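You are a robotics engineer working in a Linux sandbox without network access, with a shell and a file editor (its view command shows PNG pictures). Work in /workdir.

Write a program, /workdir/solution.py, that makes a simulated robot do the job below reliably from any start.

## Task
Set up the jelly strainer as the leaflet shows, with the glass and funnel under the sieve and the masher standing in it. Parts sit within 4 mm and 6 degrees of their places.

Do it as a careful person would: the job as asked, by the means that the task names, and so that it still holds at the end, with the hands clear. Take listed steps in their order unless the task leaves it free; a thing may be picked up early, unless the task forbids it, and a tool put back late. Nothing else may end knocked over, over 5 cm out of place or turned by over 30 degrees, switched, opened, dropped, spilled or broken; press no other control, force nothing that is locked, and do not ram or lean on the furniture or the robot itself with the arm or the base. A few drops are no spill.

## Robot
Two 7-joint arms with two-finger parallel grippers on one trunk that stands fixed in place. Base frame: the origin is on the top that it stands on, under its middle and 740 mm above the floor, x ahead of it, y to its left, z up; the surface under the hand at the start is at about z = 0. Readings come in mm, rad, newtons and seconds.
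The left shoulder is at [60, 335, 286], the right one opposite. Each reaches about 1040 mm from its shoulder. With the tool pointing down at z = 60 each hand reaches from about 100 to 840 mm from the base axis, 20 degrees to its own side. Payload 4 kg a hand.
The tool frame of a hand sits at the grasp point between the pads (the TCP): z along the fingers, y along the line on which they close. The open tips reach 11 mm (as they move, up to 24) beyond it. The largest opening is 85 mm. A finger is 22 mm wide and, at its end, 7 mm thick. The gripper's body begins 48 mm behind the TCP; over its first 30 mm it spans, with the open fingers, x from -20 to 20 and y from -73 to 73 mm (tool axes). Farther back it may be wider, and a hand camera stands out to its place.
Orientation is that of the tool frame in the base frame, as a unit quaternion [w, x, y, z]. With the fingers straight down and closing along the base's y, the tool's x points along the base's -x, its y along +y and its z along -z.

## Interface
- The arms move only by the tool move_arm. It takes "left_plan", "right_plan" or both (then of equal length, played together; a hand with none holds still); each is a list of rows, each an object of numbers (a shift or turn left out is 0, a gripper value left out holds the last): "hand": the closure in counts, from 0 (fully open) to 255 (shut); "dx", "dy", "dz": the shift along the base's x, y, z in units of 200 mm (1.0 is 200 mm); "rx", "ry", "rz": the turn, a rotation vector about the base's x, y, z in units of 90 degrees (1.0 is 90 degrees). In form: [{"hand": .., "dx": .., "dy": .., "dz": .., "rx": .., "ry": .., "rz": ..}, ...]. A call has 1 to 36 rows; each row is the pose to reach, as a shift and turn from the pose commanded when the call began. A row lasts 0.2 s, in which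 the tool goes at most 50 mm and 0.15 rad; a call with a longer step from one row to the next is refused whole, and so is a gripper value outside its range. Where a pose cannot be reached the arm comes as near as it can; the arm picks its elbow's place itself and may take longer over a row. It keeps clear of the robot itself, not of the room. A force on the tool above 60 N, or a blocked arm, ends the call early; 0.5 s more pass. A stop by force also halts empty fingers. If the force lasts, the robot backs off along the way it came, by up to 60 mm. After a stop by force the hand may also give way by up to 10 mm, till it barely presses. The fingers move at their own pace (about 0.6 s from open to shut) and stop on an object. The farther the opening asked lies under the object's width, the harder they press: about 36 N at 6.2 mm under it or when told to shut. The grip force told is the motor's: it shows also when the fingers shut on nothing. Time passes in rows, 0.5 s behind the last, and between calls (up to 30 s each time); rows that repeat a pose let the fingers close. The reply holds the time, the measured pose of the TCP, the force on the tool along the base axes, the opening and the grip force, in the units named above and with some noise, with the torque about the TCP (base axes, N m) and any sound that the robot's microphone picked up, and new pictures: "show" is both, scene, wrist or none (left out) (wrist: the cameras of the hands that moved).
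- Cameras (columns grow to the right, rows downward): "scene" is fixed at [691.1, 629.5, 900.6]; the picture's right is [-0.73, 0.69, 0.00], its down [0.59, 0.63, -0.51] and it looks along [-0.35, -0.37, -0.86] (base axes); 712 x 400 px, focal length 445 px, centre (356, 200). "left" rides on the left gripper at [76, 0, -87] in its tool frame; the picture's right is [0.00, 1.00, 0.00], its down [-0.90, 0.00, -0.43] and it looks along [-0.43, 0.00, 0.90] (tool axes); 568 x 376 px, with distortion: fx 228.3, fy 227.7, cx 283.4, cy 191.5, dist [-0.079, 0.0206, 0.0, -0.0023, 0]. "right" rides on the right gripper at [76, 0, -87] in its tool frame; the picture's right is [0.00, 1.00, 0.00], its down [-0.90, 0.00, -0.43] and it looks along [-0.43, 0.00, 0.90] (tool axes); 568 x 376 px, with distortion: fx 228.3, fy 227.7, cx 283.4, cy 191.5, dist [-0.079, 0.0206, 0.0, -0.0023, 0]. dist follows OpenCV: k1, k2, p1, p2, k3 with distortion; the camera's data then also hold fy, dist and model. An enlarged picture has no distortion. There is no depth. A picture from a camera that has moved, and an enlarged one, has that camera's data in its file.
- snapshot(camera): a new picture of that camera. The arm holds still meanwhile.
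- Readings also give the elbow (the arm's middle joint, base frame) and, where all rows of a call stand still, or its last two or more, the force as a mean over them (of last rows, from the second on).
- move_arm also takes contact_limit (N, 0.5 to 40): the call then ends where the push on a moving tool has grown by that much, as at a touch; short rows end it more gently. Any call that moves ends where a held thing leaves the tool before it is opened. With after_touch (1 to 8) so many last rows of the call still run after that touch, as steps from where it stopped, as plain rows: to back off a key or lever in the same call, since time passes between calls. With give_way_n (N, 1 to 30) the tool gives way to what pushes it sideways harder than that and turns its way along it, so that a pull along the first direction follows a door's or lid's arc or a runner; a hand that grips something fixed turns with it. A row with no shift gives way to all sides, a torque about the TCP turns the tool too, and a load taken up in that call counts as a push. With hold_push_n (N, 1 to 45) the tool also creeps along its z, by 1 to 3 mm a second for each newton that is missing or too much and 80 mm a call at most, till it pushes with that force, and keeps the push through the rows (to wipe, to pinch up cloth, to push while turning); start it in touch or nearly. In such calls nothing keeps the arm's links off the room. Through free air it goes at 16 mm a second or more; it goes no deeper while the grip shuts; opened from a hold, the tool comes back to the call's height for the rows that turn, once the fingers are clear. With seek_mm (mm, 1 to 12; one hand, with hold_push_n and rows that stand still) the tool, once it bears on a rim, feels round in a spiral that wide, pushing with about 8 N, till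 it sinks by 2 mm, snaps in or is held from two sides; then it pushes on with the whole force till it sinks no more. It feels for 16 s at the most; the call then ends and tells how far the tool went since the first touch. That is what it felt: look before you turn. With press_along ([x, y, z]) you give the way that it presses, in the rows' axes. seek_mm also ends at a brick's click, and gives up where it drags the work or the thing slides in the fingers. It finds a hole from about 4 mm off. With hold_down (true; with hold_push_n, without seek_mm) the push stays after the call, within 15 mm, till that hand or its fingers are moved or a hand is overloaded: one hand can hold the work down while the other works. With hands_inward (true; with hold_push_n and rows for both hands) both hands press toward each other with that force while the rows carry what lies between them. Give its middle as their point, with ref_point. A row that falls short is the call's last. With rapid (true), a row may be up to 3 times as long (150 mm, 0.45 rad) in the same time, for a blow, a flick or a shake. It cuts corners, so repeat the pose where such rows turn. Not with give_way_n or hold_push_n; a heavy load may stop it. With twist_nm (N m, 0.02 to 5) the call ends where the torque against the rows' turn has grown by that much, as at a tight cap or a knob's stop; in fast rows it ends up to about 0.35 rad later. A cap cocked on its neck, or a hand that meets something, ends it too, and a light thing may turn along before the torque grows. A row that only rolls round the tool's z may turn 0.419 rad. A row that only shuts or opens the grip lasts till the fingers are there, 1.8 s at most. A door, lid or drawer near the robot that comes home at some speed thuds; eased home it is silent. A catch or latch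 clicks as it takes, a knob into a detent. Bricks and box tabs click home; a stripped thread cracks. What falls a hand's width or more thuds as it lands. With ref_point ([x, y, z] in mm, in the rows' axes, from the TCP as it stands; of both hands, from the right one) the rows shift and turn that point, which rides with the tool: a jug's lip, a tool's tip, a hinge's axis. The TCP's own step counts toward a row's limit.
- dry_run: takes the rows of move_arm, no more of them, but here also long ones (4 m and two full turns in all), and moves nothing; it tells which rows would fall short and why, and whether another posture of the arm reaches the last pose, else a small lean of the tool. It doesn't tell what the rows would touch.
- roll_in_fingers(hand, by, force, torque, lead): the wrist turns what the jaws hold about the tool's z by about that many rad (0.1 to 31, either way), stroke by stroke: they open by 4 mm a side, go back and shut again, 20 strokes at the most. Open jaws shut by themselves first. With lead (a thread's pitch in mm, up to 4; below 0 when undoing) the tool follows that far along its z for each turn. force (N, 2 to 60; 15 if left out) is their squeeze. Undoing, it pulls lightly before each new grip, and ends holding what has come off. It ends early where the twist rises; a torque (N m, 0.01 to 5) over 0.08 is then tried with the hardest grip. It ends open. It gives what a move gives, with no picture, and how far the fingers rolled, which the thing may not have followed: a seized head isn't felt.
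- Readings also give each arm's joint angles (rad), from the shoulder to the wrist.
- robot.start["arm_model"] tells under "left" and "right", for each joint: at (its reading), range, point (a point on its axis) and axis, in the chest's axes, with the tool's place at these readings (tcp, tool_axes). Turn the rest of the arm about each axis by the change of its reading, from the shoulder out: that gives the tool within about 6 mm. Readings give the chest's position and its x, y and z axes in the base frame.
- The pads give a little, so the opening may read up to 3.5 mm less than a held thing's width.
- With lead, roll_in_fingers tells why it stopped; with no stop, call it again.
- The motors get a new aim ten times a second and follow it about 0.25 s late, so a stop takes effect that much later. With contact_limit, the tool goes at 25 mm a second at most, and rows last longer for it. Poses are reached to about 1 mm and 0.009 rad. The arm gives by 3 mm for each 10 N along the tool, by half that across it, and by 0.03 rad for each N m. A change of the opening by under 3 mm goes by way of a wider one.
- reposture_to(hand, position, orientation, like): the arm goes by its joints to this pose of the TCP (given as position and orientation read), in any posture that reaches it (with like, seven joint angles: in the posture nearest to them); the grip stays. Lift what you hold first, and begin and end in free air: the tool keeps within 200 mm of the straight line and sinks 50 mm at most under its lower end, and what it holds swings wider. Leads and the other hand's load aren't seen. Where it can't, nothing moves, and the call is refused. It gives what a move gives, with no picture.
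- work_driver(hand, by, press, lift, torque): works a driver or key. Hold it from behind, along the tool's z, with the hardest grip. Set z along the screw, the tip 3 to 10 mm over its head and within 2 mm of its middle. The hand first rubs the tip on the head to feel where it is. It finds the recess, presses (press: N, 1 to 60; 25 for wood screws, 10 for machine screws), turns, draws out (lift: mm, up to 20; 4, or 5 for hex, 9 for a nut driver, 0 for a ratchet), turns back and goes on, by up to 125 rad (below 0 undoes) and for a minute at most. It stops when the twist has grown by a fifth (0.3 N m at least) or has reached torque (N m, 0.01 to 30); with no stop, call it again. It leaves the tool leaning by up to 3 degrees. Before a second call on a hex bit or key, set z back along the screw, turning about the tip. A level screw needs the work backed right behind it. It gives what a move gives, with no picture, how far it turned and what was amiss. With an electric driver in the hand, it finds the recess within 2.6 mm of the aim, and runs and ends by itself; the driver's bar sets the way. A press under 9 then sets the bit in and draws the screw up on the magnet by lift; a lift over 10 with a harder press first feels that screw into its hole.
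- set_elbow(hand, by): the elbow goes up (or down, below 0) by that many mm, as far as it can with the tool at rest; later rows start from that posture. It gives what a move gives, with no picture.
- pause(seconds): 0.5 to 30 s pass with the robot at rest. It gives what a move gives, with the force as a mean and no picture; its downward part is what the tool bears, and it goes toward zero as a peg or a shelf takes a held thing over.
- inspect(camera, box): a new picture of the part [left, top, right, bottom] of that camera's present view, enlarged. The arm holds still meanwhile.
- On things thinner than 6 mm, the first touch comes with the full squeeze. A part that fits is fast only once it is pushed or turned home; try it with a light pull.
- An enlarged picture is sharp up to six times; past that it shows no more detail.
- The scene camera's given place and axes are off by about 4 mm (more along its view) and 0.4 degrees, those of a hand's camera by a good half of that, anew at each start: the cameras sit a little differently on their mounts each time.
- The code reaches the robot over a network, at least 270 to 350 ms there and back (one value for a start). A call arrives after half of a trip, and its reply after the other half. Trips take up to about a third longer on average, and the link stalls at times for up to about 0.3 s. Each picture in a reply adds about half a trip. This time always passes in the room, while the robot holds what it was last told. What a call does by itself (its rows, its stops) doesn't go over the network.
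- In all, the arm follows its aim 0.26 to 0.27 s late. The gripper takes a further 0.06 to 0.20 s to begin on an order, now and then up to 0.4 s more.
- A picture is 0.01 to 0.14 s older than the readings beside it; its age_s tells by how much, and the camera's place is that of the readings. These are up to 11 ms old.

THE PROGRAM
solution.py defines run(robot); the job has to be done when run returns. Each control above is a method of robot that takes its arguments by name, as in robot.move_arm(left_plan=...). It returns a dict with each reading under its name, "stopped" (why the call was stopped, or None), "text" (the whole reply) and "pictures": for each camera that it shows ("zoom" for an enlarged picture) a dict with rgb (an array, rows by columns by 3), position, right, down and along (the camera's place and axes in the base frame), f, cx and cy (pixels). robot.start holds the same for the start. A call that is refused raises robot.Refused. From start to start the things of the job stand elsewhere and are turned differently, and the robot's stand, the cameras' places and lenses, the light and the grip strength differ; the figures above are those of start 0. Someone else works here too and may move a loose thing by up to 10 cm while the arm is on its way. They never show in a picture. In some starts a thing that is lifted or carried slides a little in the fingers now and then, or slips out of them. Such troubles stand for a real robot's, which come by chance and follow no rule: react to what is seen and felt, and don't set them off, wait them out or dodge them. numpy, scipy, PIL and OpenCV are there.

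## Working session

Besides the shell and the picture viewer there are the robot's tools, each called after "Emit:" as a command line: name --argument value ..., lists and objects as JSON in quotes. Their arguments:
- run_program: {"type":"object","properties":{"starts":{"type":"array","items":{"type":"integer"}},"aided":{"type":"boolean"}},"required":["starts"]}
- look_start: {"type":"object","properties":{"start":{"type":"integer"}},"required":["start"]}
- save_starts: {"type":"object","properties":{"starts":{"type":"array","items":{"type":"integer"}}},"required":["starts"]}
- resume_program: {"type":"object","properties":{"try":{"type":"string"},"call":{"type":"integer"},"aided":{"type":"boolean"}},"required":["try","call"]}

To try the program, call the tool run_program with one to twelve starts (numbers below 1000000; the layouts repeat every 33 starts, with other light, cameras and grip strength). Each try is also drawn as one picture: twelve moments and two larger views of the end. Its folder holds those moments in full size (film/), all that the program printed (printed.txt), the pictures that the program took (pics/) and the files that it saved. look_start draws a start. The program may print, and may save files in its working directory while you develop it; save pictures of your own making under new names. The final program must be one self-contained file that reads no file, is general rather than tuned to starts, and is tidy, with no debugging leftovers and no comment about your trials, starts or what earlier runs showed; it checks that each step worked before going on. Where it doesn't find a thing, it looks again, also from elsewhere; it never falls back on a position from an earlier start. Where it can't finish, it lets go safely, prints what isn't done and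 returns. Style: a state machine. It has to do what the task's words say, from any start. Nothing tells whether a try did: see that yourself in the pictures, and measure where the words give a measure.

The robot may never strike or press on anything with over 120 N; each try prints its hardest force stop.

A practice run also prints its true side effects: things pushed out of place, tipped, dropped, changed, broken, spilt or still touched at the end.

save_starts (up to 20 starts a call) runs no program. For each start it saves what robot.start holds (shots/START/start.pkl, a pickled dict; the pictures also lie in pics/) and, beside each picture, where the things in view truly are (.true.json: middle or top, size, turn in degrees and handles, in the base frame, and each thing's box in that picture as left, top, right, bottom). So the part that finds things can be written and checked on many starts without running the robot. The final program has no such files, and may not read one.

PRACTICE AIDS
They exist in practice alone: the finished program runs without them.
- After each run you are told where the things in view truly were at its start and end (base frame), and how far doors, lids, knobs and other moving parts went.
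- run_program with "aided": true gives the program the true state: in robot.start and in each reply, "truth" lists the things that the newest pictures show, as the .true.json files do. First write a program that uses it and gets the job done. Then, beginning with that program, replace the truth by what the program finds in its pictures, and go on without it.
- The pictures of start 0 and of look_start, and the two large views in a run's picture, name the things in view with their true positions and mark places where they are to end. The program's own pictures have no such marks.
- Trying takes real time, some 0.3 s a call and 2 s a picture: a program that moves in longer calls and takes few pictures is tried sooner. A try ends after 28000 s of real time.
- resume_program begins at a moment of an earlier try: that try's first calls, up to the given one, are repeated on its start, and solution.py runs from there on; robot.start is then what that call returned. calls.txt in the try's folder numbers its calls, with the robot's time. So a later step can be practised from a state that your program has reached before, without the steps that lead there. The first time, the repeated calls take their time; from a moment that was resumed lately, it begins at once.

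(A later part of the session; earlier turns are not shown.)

View /workdir/runs/055_start304/film.png

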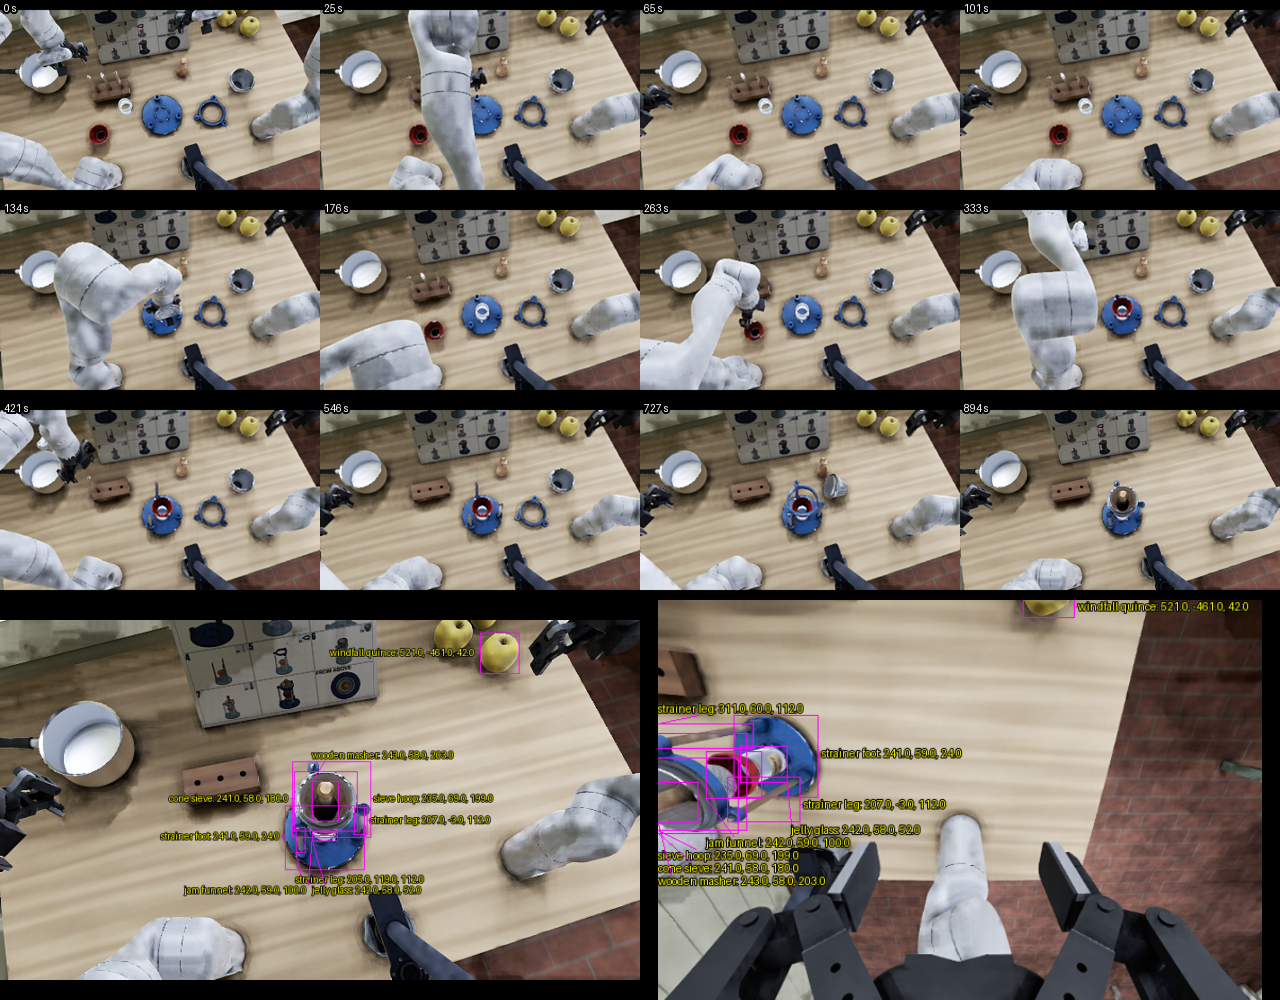

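View /workdir/runs/055_start310/film.png

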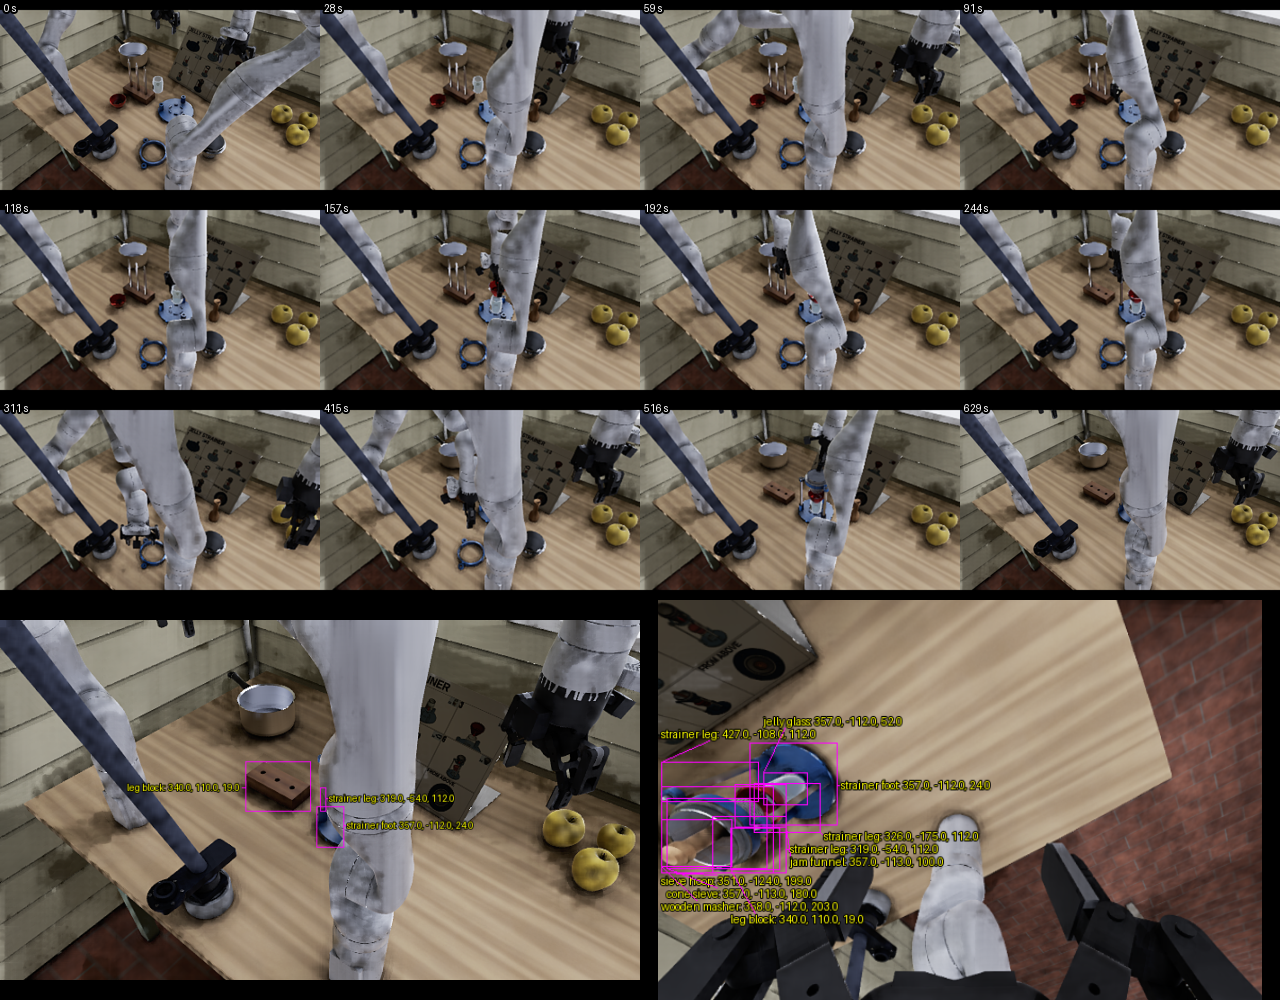

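Emit:
run_program --starts '[314,315,316,317,318,319,320,321,322]'

```text
start 314: the program ran to its end; ended at 425 s after 204 calls; force stops 0; side effects: none; picture: runs/056_start314/film.png
truly, at the start (base frame, mm): strainer foot middle [395.0, 272.0, 24.0], turned -136.0 degrees; strainer leg middle [638.0, 428.0, 107.0], turned -125.0 degrees; strainer leg middle [609.0, 387.0, 107.0], turned -125.0 degrees; strainer leg middle [580.0, 346.0, 107.0], turned -125.0 degrees; jelly glass middle [524.0, 199.0, 39.0], turned -159.0 degrees; jam funnel middle [405.0, 489.0, 23.0], turned 99.0 degrees; sieve hoop middle [139.0, 131.0, 8.0], turned -110.0 degrees; cone sieve middle [254.0, -20.0, 42.0], turned 59.0 degrees; wooden masher middle [402.0, 30.0, 61.0], turned 154.0 degrees; leaflet middle [620.0, -24.0, 133.0], turned -148.0 degrees; windfall quince middle [338.0, -303.0, 42.0], turned -135.0 degrees; leg block middle [609.0, 387.0, 19.0], turned -125.0 degrees; windfall quince middle [219.0, -305.0, 42.0], turned -35.0 degrees
truly, at the end (base frame, mm): strainer foot middle [395.0, 272.0, 24.0], turned -136.0 degrees; strainer leg middle [444.0, 221.0, 112.0], turned -125.0 degrees; strainer leg middle [327.0, 254.0, 112.0], turned -131.0 degrees; strainer leg middle [414.0, 339.0, 112.0], turned -125.0 degrees; jelly glass middle [395.0, 271.0, 52.0], turned -159.0 degrees; jam funnel middle [394.0, 271.0, 100.0], turned 100.0 degrees; sieve hoop middle [404.0, 262.0, 199.0], turned -136.0 degrees; cone sieve middle [395.0, 271.0, 180.0], turned 59.0 degrees; wooden masher middle [395.0, 272.0, 203.0], turned 154.0 degrees; windfall quince middle [338.0, -303.0, 42.0], turned -135.0 degrees; windfall quince middle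 [219.0, -305.0, 42.0], turned -35.0 degrees; windfall quince middle [295.0, -405.0, 37.0], turned -85.0 degrees
The strainer is set up.

start 315: the program ran to its end; ended at 438 s after 215 calls; force stops 0; side effects: none; picture: runs/056_start315/film.png
truly, at the start (base frame, mm): strainer foot middle [378.0, 287.0, 24.0], turned -134.0 degrees; strainer leg middle [638.0, 312.0, 107.0], turned -116.0 degrees; strainer leg middle [616.0, 267.0, 107.0], turned -116.0 degrees; strainer leg middle [594.0, 222.0, 107.0], turned -116.0 degrees; jelly glass middle [560.0, 599.0, 39.0], turned 148.0 degrees; jam funnel middle [442.0, 130.0, 23.0], turned -45.0 degrees; sieve hoop middle [176.0, 161.0, 8.0], turned -111.0 degrees; cone sieve middle [386.0, -116.0, 42.0], turned -129.0 degrees; wooden masher middle [327.0, 109.0, 61.0], turned 135.0 degrees; leaflet middle [705.0, 16.0, 133.0], turned -133.0 degrees; windfall quince middle [338.0, -303.0, 42.0], turned -135.0 degrees; leg block middle [616.0, 267.0, 19.0], turned -116.0 degrees
truly, at the end (base frame, mm): strainer foot middle [378.0, 287.0, 24.0], turned -135.0 degrees; strainer leg middle [310.0, 268.0, 112.0], turned -116.0 degrees; strainer leg middle [396.0, 355.0, 112.0], turned -116.0 degrees; strainer leg middle [428.0, 238.0, 112.0], turned -116.0 degrees; jelly glass middle [377.0, 287.0, 52.0], turned 148.0 degrees; jam funnel middle [378.0, 288.0, 100.0], turned -44.0 degrees; sieve hoop middle [387.0, 278.0, 199.0], turned -134.0 degrees; cone sieve middle [377.0, 287.0, 180.0], turned -129.0 degrees; wooden masher middle [378.0, 287.0, 203.0], turned 135.0 degrees; windfall quince middle [338.0, -303.0, 42.0], turned -135.0 degrees; windfall quince middle [219.0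, -305.0, 42.0], turned -35.0 degrees; windfall quince middle [295.0, -405.0, 37.0], turned -85.0 degrees
The strainer is set up.

start 316: the program ran to its end; ended at 499 s after 225 calls; force stops 0; side effects: none; picture: runs/056_start316/film.png
truly, at the start (base frame, mm): strainer foot middle [233.0, 9.0, 24.0], turned -97.0 degrees; strainer leg middle [361.0, 255.0, 107.0], turned -100.0 degrees; strainer leg middle [352.0, 206.0, 107.0], turned -100.0 degrees; strainer leg middle [343.0, 157.0, 107.0], turned -100.0 degrees; jelly glass middle [56.0, 162.0, 39.0], turned 11.0 degrees; jam funnel middle [213.0, 335.0, 23.0], turned -43.0 degrees; sieve hoop middle [207.0, -243.0, 8.0], turned 71.0 degrees; cone sieve middle [425.0, -222.0, 42.0], turned -165.0 degrees; wooden masher middle [446.0, 3.0, 61.0], turned 118.0 degrees; leg block middle [352.0, 206.0, 19.0], turned -100.0 degrees; leaflet middle [617.0, 81.0, 133.0], turned -85.0 degrees; stewing pan middle [580.0, 505.0, 46.0], turned 75.0 degrees
truly, at the end (base frame, mm): strainer foot middle [233.0, 9.0, 24.0], turned -97.0 degrees; strainer leg middle [190.0, -46.0, 112.0], turned -100.0 degrees; strainer leg middle [206.0, 74.0, 112.0], turned -106.0 degrees; strainer leg middle [303.0, 0.0, 112.0], turned -107.0 degrees; jelly glass middle [234.0, 10.0, 52.0], turned 9.0 degrees; jam funnel middle [234.0, 10.0, 100.0], turned -43.0 degrees; sieve hoop middle [228.0, 21.0, 199.0], turned 23.0 degrees; cone sieve middle [234.0, 9.0, 180.0], turned -164.0 degrees; wooden masher middle [232.0, 9.0, 203.0], turned 117.0 degrees; leg block middle [352.0, 206.0, 19.0], turned -100.0 degrees
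insert: the masher stopped 5 mm short of its seat
The strainer is set up.

start 317: the program ran to its end; ended at 436 s after 217 calls; force stops 0; side effects: none; picture: runs/056_start317/film.png
truly, at the start (base frame, mm): strainer foot middle [216.0, 300.0, 24.0], turned -87.0 degrees; strainer leg middle [381.0, 594.0, 107.0], turned -121.0 degrees; strainer leg middle [355.0, 551.0, 107.0], turned -121.0 degrees; strainer leg middle [330.0, 508.0, 107.0], turned -121.0 degrees; jelly glass middle [409.0, 361.0, 39.0], turned 158.0 degrees; jam funnel middle [138.0, 509.0, 23.0], turned -163.0 degrees; sieve hoop middle [159.0, 69.0, 8.0], turned -163.0 degrees; cone sieve middle [384.0, 5.0, 42.0], turned -179.0 degrees; wooden masher middle [416.0, 194.0, 61.0], turned -90.0 degrees; leg block middle [356.0, 551.0, 19.0], turned -121.0 degrees; leaflet middle [613.0, 235.0, 133.0], turned -88.0 degrees; windfall quince middle [603.0, -126.0, 42.0], turned -90.0 degrees; windfall quince middle [521.0, -211.0, 42.0], turned 10.0 degrees; stewing pan middle [580.0, 805.0, 46.0], turned 75.0 degrees
truly, at the end (base frame, mm): strainer foot middle [216.0, 300.0, 24.0], turned -87.0 degrees; strainer leg middle [184.0, 238.0, 112.0], turned -121.0 degrees; strainer leg middle [178.0, 359.0, 112.0], turned -166.0 degrees; strainer leg middle [286.0, 304.0, 112.0], turned -136.0 degrees; jelly glass middle [215.0, 301.0, 52.0], turned -157.0 degrees; jam funnel middle [217.0, 301.0, 100.0], turned -163.0 degrees; sieve hoop middle [211.0, 288.0, 199.0], turned 153.0 degrees; cone sieve middle [215.0, 300.0, 180.0], turned 180.0 degrees; wooden masher middle [216.0, 302.0, 203.0], turned -90.0 degrees; windfall quince middle [521.0, -211.0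, 42.0], turned 10.0 degrees
The strainer is set up.

start 318: the program ran to its end; ended at 496 s after 235 calls; force stops 0; side effects: none; picture: runs/056_start318/film.png
truly, at the start (base frame, mm): strainer foot middle [265.0, -62.0, 24.0], turned 90.0 degrees; strainer leg middle [214.0, 256.0, 107.0], turned -87.0 degrees; strainer leg middle [217.0, 206.0, 107.0], turned -87.0 degrees; strainer leg middle [220.0, 156.0, 107.0], turned -87.0 degrees; jelly glass middle [399.0, 163.0, 39.0], turned -140.0 degrees; jam funnel middle [93.0, 186.0, 23.0], turned 176.0 degrees; sieve hoop middle [67.0, -155.0, 8.0], turned -89.0 degrees; cone sieve middle [276.0, -287.0, 42.0], turned -122.0 degrees; wooden masher middle [443.0, -83.0, 61.0], turned 31.0 degrees; leaflet middle [591.0, 44.0, 133.0], turned -89.0 degrees; leg block middle [217.0, 206.0, 19.0], turned -87.0 degrees; stewing pan middle [530.0, 455.0, 46.0], turned 75.0 degrees; windfall quince middle [553.0, -476.0, 42.0], turned -90.0 degrees
truly, at the end (base frame, mm): strainer foot middle [265.0, -62.0, 24.0], turned 90.0 degrees; strainer leg middle [300.0, -123.0, 112.0], turned -87.0 degrees; strainer leg middle [195.0, -62.0, 112.0], turned -87.0 degrees; strainer leg middle [301.0, -2.0, 112.0], turned -87.0 degrees; jelly glass middle [265.0, -63.0, 52.0], turned -140.0 degrees; jam funnel middle [265.0, -62.0, 100.0], turned 177.0 degrees; sieve hoop middle [272.0, -51.0, 199.0], turned -31.0 degrees; cone sieve middle [266.0, -63.0, 180.0], turned -122.0 degrees; wooden masher middle [265.0, -61.0, 203.0], turned 31.0 degrees; leg block middle [217.0, 206.0, 19.0], turned -87.0 degrees; windfall quince middle [471.0, -561.0, 42.0], turned 10.0 degrees; stewing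 pan middle [530.0, 455.0, 46.0], turned 75.0 degrees
The strainer is set up.

start 319: the program ran to its end; ended at 491 s after 234 calls; force stops 0; side effects: none; picture: runs/056_start319/film.png
truly, at the start (base frame, mm): strainer foot middle [385.0, 260.0, 24.0], turned -55.0 degrees; strainer leg middle [698.0, 299.0, 107.0], turned -168.0 degrees; strainer leg middle [649.0, 289.0, 107.0], turned -168.0 degrees; strainer leg middle [600.0, 279.0, 107.0], turned -168.0 degrees; jelly glass middle [467.0, 64.0, 39.0], turned -89.0 degrees; jam funnel middle [479.0, 610.0, 23.0], turned -14.0 degrees; sieve hoop middle [130.0, 165.0, 8.0], turned -2.0 degrees; cone sieve middle [219.0, -116.0, 42.0], turned -148.0 degrees; wooden masher middle [294.0, 13.0, 61.0], turned -91.0 degrees; leaflet middle [683.0, 6.0, 133.0], turned -128.0 degrees; leg block middle [649.0, 289.0, 19.0], turned -168.0 degrees; windfall quince middle [337.0, -303.0, 42.0], turned -135.0 degrees
truly, at the end (base frame, mm): strainer foot middle [385.0, 260.0, 24.0], turned -55.0 degrees; strainer leg middle [392.0, 190.0, 112.0], turned -168.0 degrees; strainer leg middle [322.0, 289.0, 112.0], turned -169.0 degrees; strainer leg middle [443.0, 300.0, 112.0], turned -168.0 degrees; jelly glass middle [386.0, 259.0, 52.0], turned -89.0 degrees; jam funnel middle [386.0, 260.0, 100.0], turned -14.0 degrees; sieve hoop middle [396.0, 268.0, 199.0], turned -55.0 degrees; cone sieve middle [384.0, 259.0, 180.0], turned -149.0 degrees; wooden masher middle [385.0, 259.0, 203.0], turned -91.0 degrees; windfall quince middle [337.0, -303.0, 42.0], turned -135.0 degrees; windfall quince middle [219.0, -305.0, 42.0], turned -35.0 degrees; windfall quince middle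 [295.0, -405.0, 37.0], turned -85.0 degrees
The strainer is set up.

start 320: the program ran to its end; ended at 452 s after 217 calls; force stops 0; side effects: none; picture: runs/056_start320/film.png
truly, at the start (base frame, mm): strainer foot middle [233.0, -41.0, 24.0], turned -87.0 degrees; strainer leg middle [326.0, 199.0, 107.0], turned -56.0 degrees; strainer leg middle [354.0, 157.0, 107.0], turned -56.0 degrees; strainer leg middle [381.0, 116.0, 107.0], turned -56.0 degrees; jelly glass middle [437.0, -79.0, 39.0], turned -50.0 degrees; jam funnel middle [41.0, 221.0, 23.0], turned 176.0 degrees; sieve hoop middle [239.0, -227.0, 8.0], turned -95.0 degrees; cone sieve middle [199.0, -462.0, 42.0], turned 96.0 degrees; wooden masher middle [393.0, -378.0, 61.0], turned -61.0 degrees; leaflet middle [651.0, -18.0, 133.0], turned -76.0 degrees; leg block middle [354.0, 157.0, 19.0], turned -56.0 degrees; windfall quince middle [603.0, -476.0, 42.0], turned -90.0 degrees
truly, at the end (base frame, mm): strainer foot middle [233.0, -41.0, 24.0], turned -87.0 degrees; strainer leg middle [201.0, -104.0, 112.0], turned -57.0 degrees; strainer leg middle [196.0, 18.0, 112.0], turned -57.0 degrees; strainer leg middle [303.0, -38.0, 112.0], turned -26.0 degrees; jelly glass middle [233.0, -42.0, 52.0], turned -50.0 degrees; jam funnel middle [233.0, -41.0, 100.0], turned 146.0 degrees; sieve hoop middle [247.0, -41.0, 199.0], turned -88.0 degrees; cone sieve middle [234.0, -41.0, 180.0], turned 95.0 degrees; wooden masher middle [233.0, -41.0, 203.0], turned -61.0 degrees; leg block middle [354.0, 157.0, 19.0], turned -56.0 degrees
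The strainer is set up.

start 321: the program ran to its end; ended at 448 s after 210 calls; force stops 0; side effects: none; picture: runs/056_start321/film.png
truly, at the start (base frame, mm): strainer foot middle [376.0, 2.0, 24.0], turned -85.0 degrees; strainer leg middle [263.0, 245.0, 107.0], turned -80.0 degrees; strainer leg middle [271.0, 196.0, 107.0], turned -80.0 degrees; strainer leg middle [280.0, 146.0, 107.0], turned -80.0 degrees; jelly glass middle [149.0, 70.0, 39.0], turned 119.0 degrees; jam funnel middle [34.0, 200.0, 23.0], turned 11.0 degrees; sieve hoop middle [133.0, -135.0, 8.0], turned 7.0 degrees; cone sieve middle [303.0, -324.0, 42.0], turned -45.0 degrees; wooden masher middle [367.0, -146.0, 61.0], turned -149.0 degrees; leg block middle [271.0, 196.0, 19.0], turned -80.0 degrees; leaflet middle [623.0, -102.0, 133.0], turned -94.0 degrees; windfall quince middle [603.0, -426.0, 42.0], turned -90.0 degrees; stewing pan middle [580.0, 505.0, 46.0], turned 75.0 degrees; windfall quince middle [521.0, -511.0, 42.0], turned 10.0 degrees
truly, at the end (base frame, mm): strainer foot middle [376.0, 2.0, 24.0], turned -85.0 degrees; strainer leg middle [346.0, -62.0, 112.0], turned -78.0 degrees; strainer leg middle [335.0, 59.0, 112.0], turned -80.0 degrees; strainer leg middle [445.0, 8.0, 112.0], turned -81.0 degrees; jelly glass middle [376.0, 2.0, 52.0], turned 119.0 degrees; jam funnel middle [376.0, 3.0, 100.0], turned -34.0 degrees; sieve hoop middle [369.0, 12.0, 199.0], turned 35.0 degrees; cone sieve middle [376.0, 2.0, 180.0], turned -46.0 degrees; wooden masher middle [376.0, 2.0, 203.0], turned -149.0 degrees; leg block middle [271.0, 196.0, 19.0], turned -80.0 degrees
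The strainer is set up.

start 322: the program ran to its end; ended at 506 s after 235 calls; force stops 0; side effects: none; picture: runs/056_start322/film.png
truly, at the start (base frame, mm): strainer foot middle [330.0, 306.0, 24.0], turned -136.0 degrees; strainer leg middle [647.0, 402.0, 107.0], turned -143.0 degrees; strainer leg middle [607.0, 372.0, 107.0], turned -143.0 degrees; strainer leg middle [568.0, 342.0, 107.0], turned -143.0 degrees; jelly glass middle [347.0, 493.0, 39.0], turned 150.0 degrees; jam funnel middle [454.0, 541.0, 23.0], turned 89.0 degrees; sieve hoop middle [261.0, 119.0, 8.0], turned 43.0 degrees; cone sieve middle [194.0, -74.0, 42.0], turned -63.0 degrees; wooden masher middle [179.0, 233.0, 61.0], turned -131.0 degrees; leaflet middle [597.0, -45.0, 133.0], turned -132.0 degrees; leg block middle [607.0, 372.0, 19.0], turned -143.0 degrees; windfall quince middle [338.0, -303.0, 42.0], turned -135.0 degrees
truly, at the end (base frame, mm): strainer foot middle [330.0, 306.0, 24.0], turned -136.0 degrees; strainer leg middle [349.0, 374.0, 112.0], turned -143.0 degrees; strainer leg middle [378.0, 256.0, 112.0], turned -143.0 degrees; jelly glass middle [330.0, 306.0, 52.0], turned 150.0 degrees; jam funnel middle [329.0, 306.0, 100.0], turned 84.0 degrees; sieve hoop middle [334.0, 319.0, 199.0], turned -16.0 degrees; cone sieve middle [331.0, 306.0, 180.0], turned -66.0 degrees; wooden masher middle [330.0, 306.0, 203.0], turned -131.0 degrees; windfall quince middle [338.0, -303.0, 42.0], turned -135.0 degrees; windfall quince middle [219.0, -305.0, 42.0], turned -35.0 degrees; windfall quince middle [295.0, -405.0, 37.0], turned -85.0 degrees
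approach: the funnel is not where it was
The strainer is set up.
```

```bash
cd /workdir; cmp solution.py runs/056_start322/solution.py && echo "final file is the tested one"; python - <<'E'
from PIL import Image
import glob
fs=sorted(glob.glob('/workdir/runs/056_start322/pics/*_zoom.png'))[-4:]
W=Image.new('RGB',(1136,754))
for k,f in enumerate(fs): W.paste(Image.open(f).convert('RGB'),((k%2)*568,(k//2)*377))
W.save('/workdir/dev/m322.png')
E
```

```text
final file is the tested one
```

View /workdir/dev/m322.png

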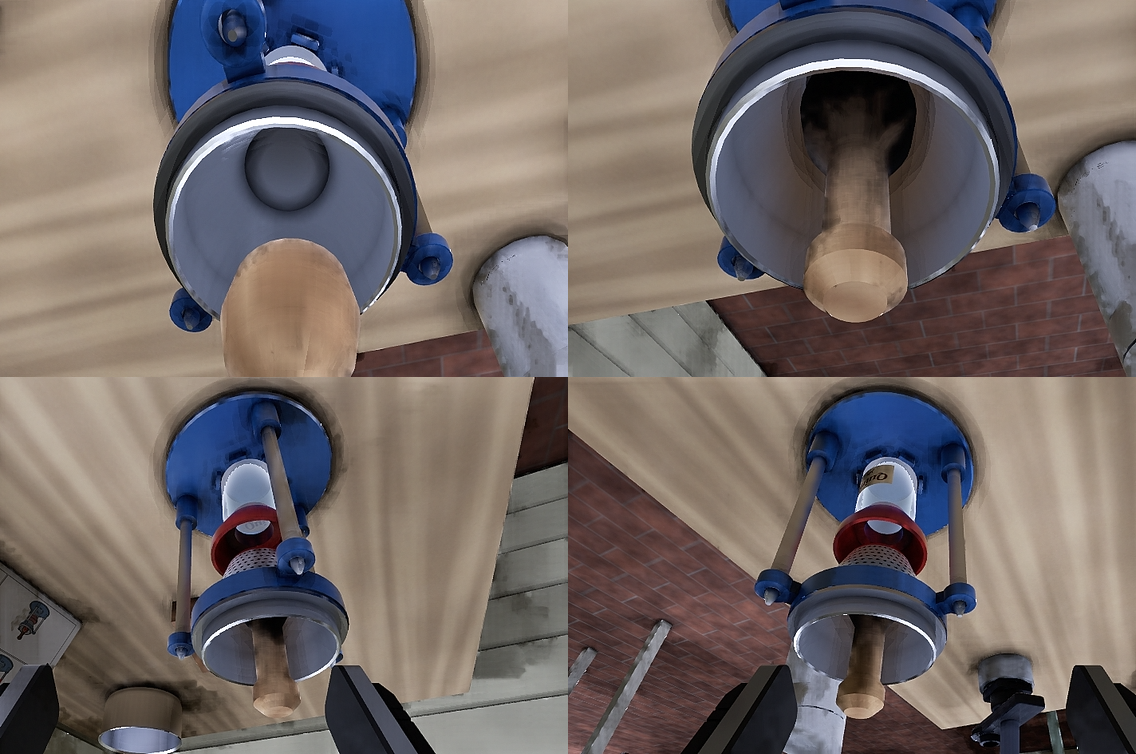

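View /workdir/runs/056_start322/film.png

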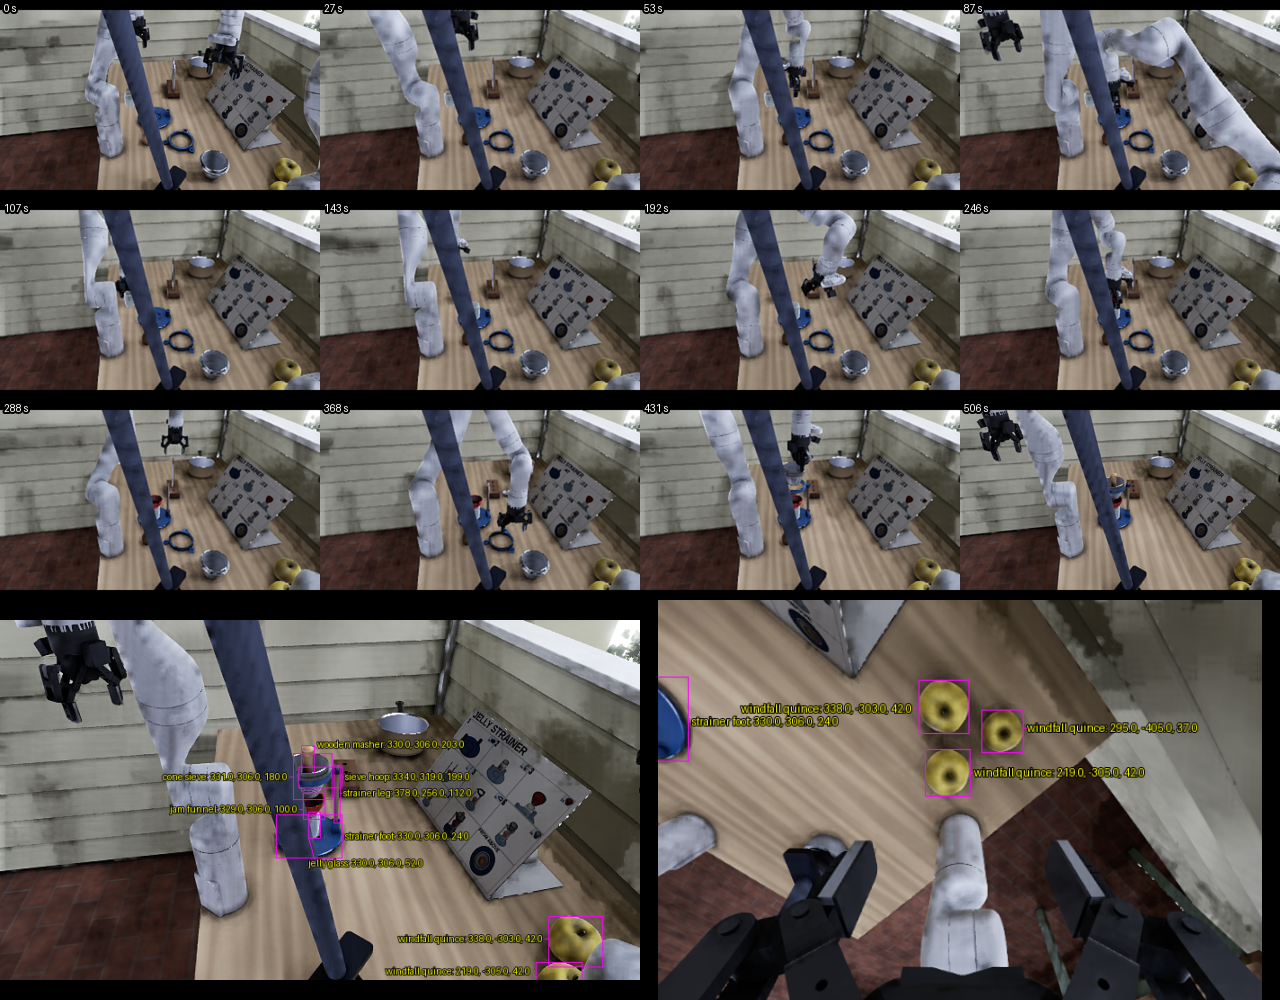

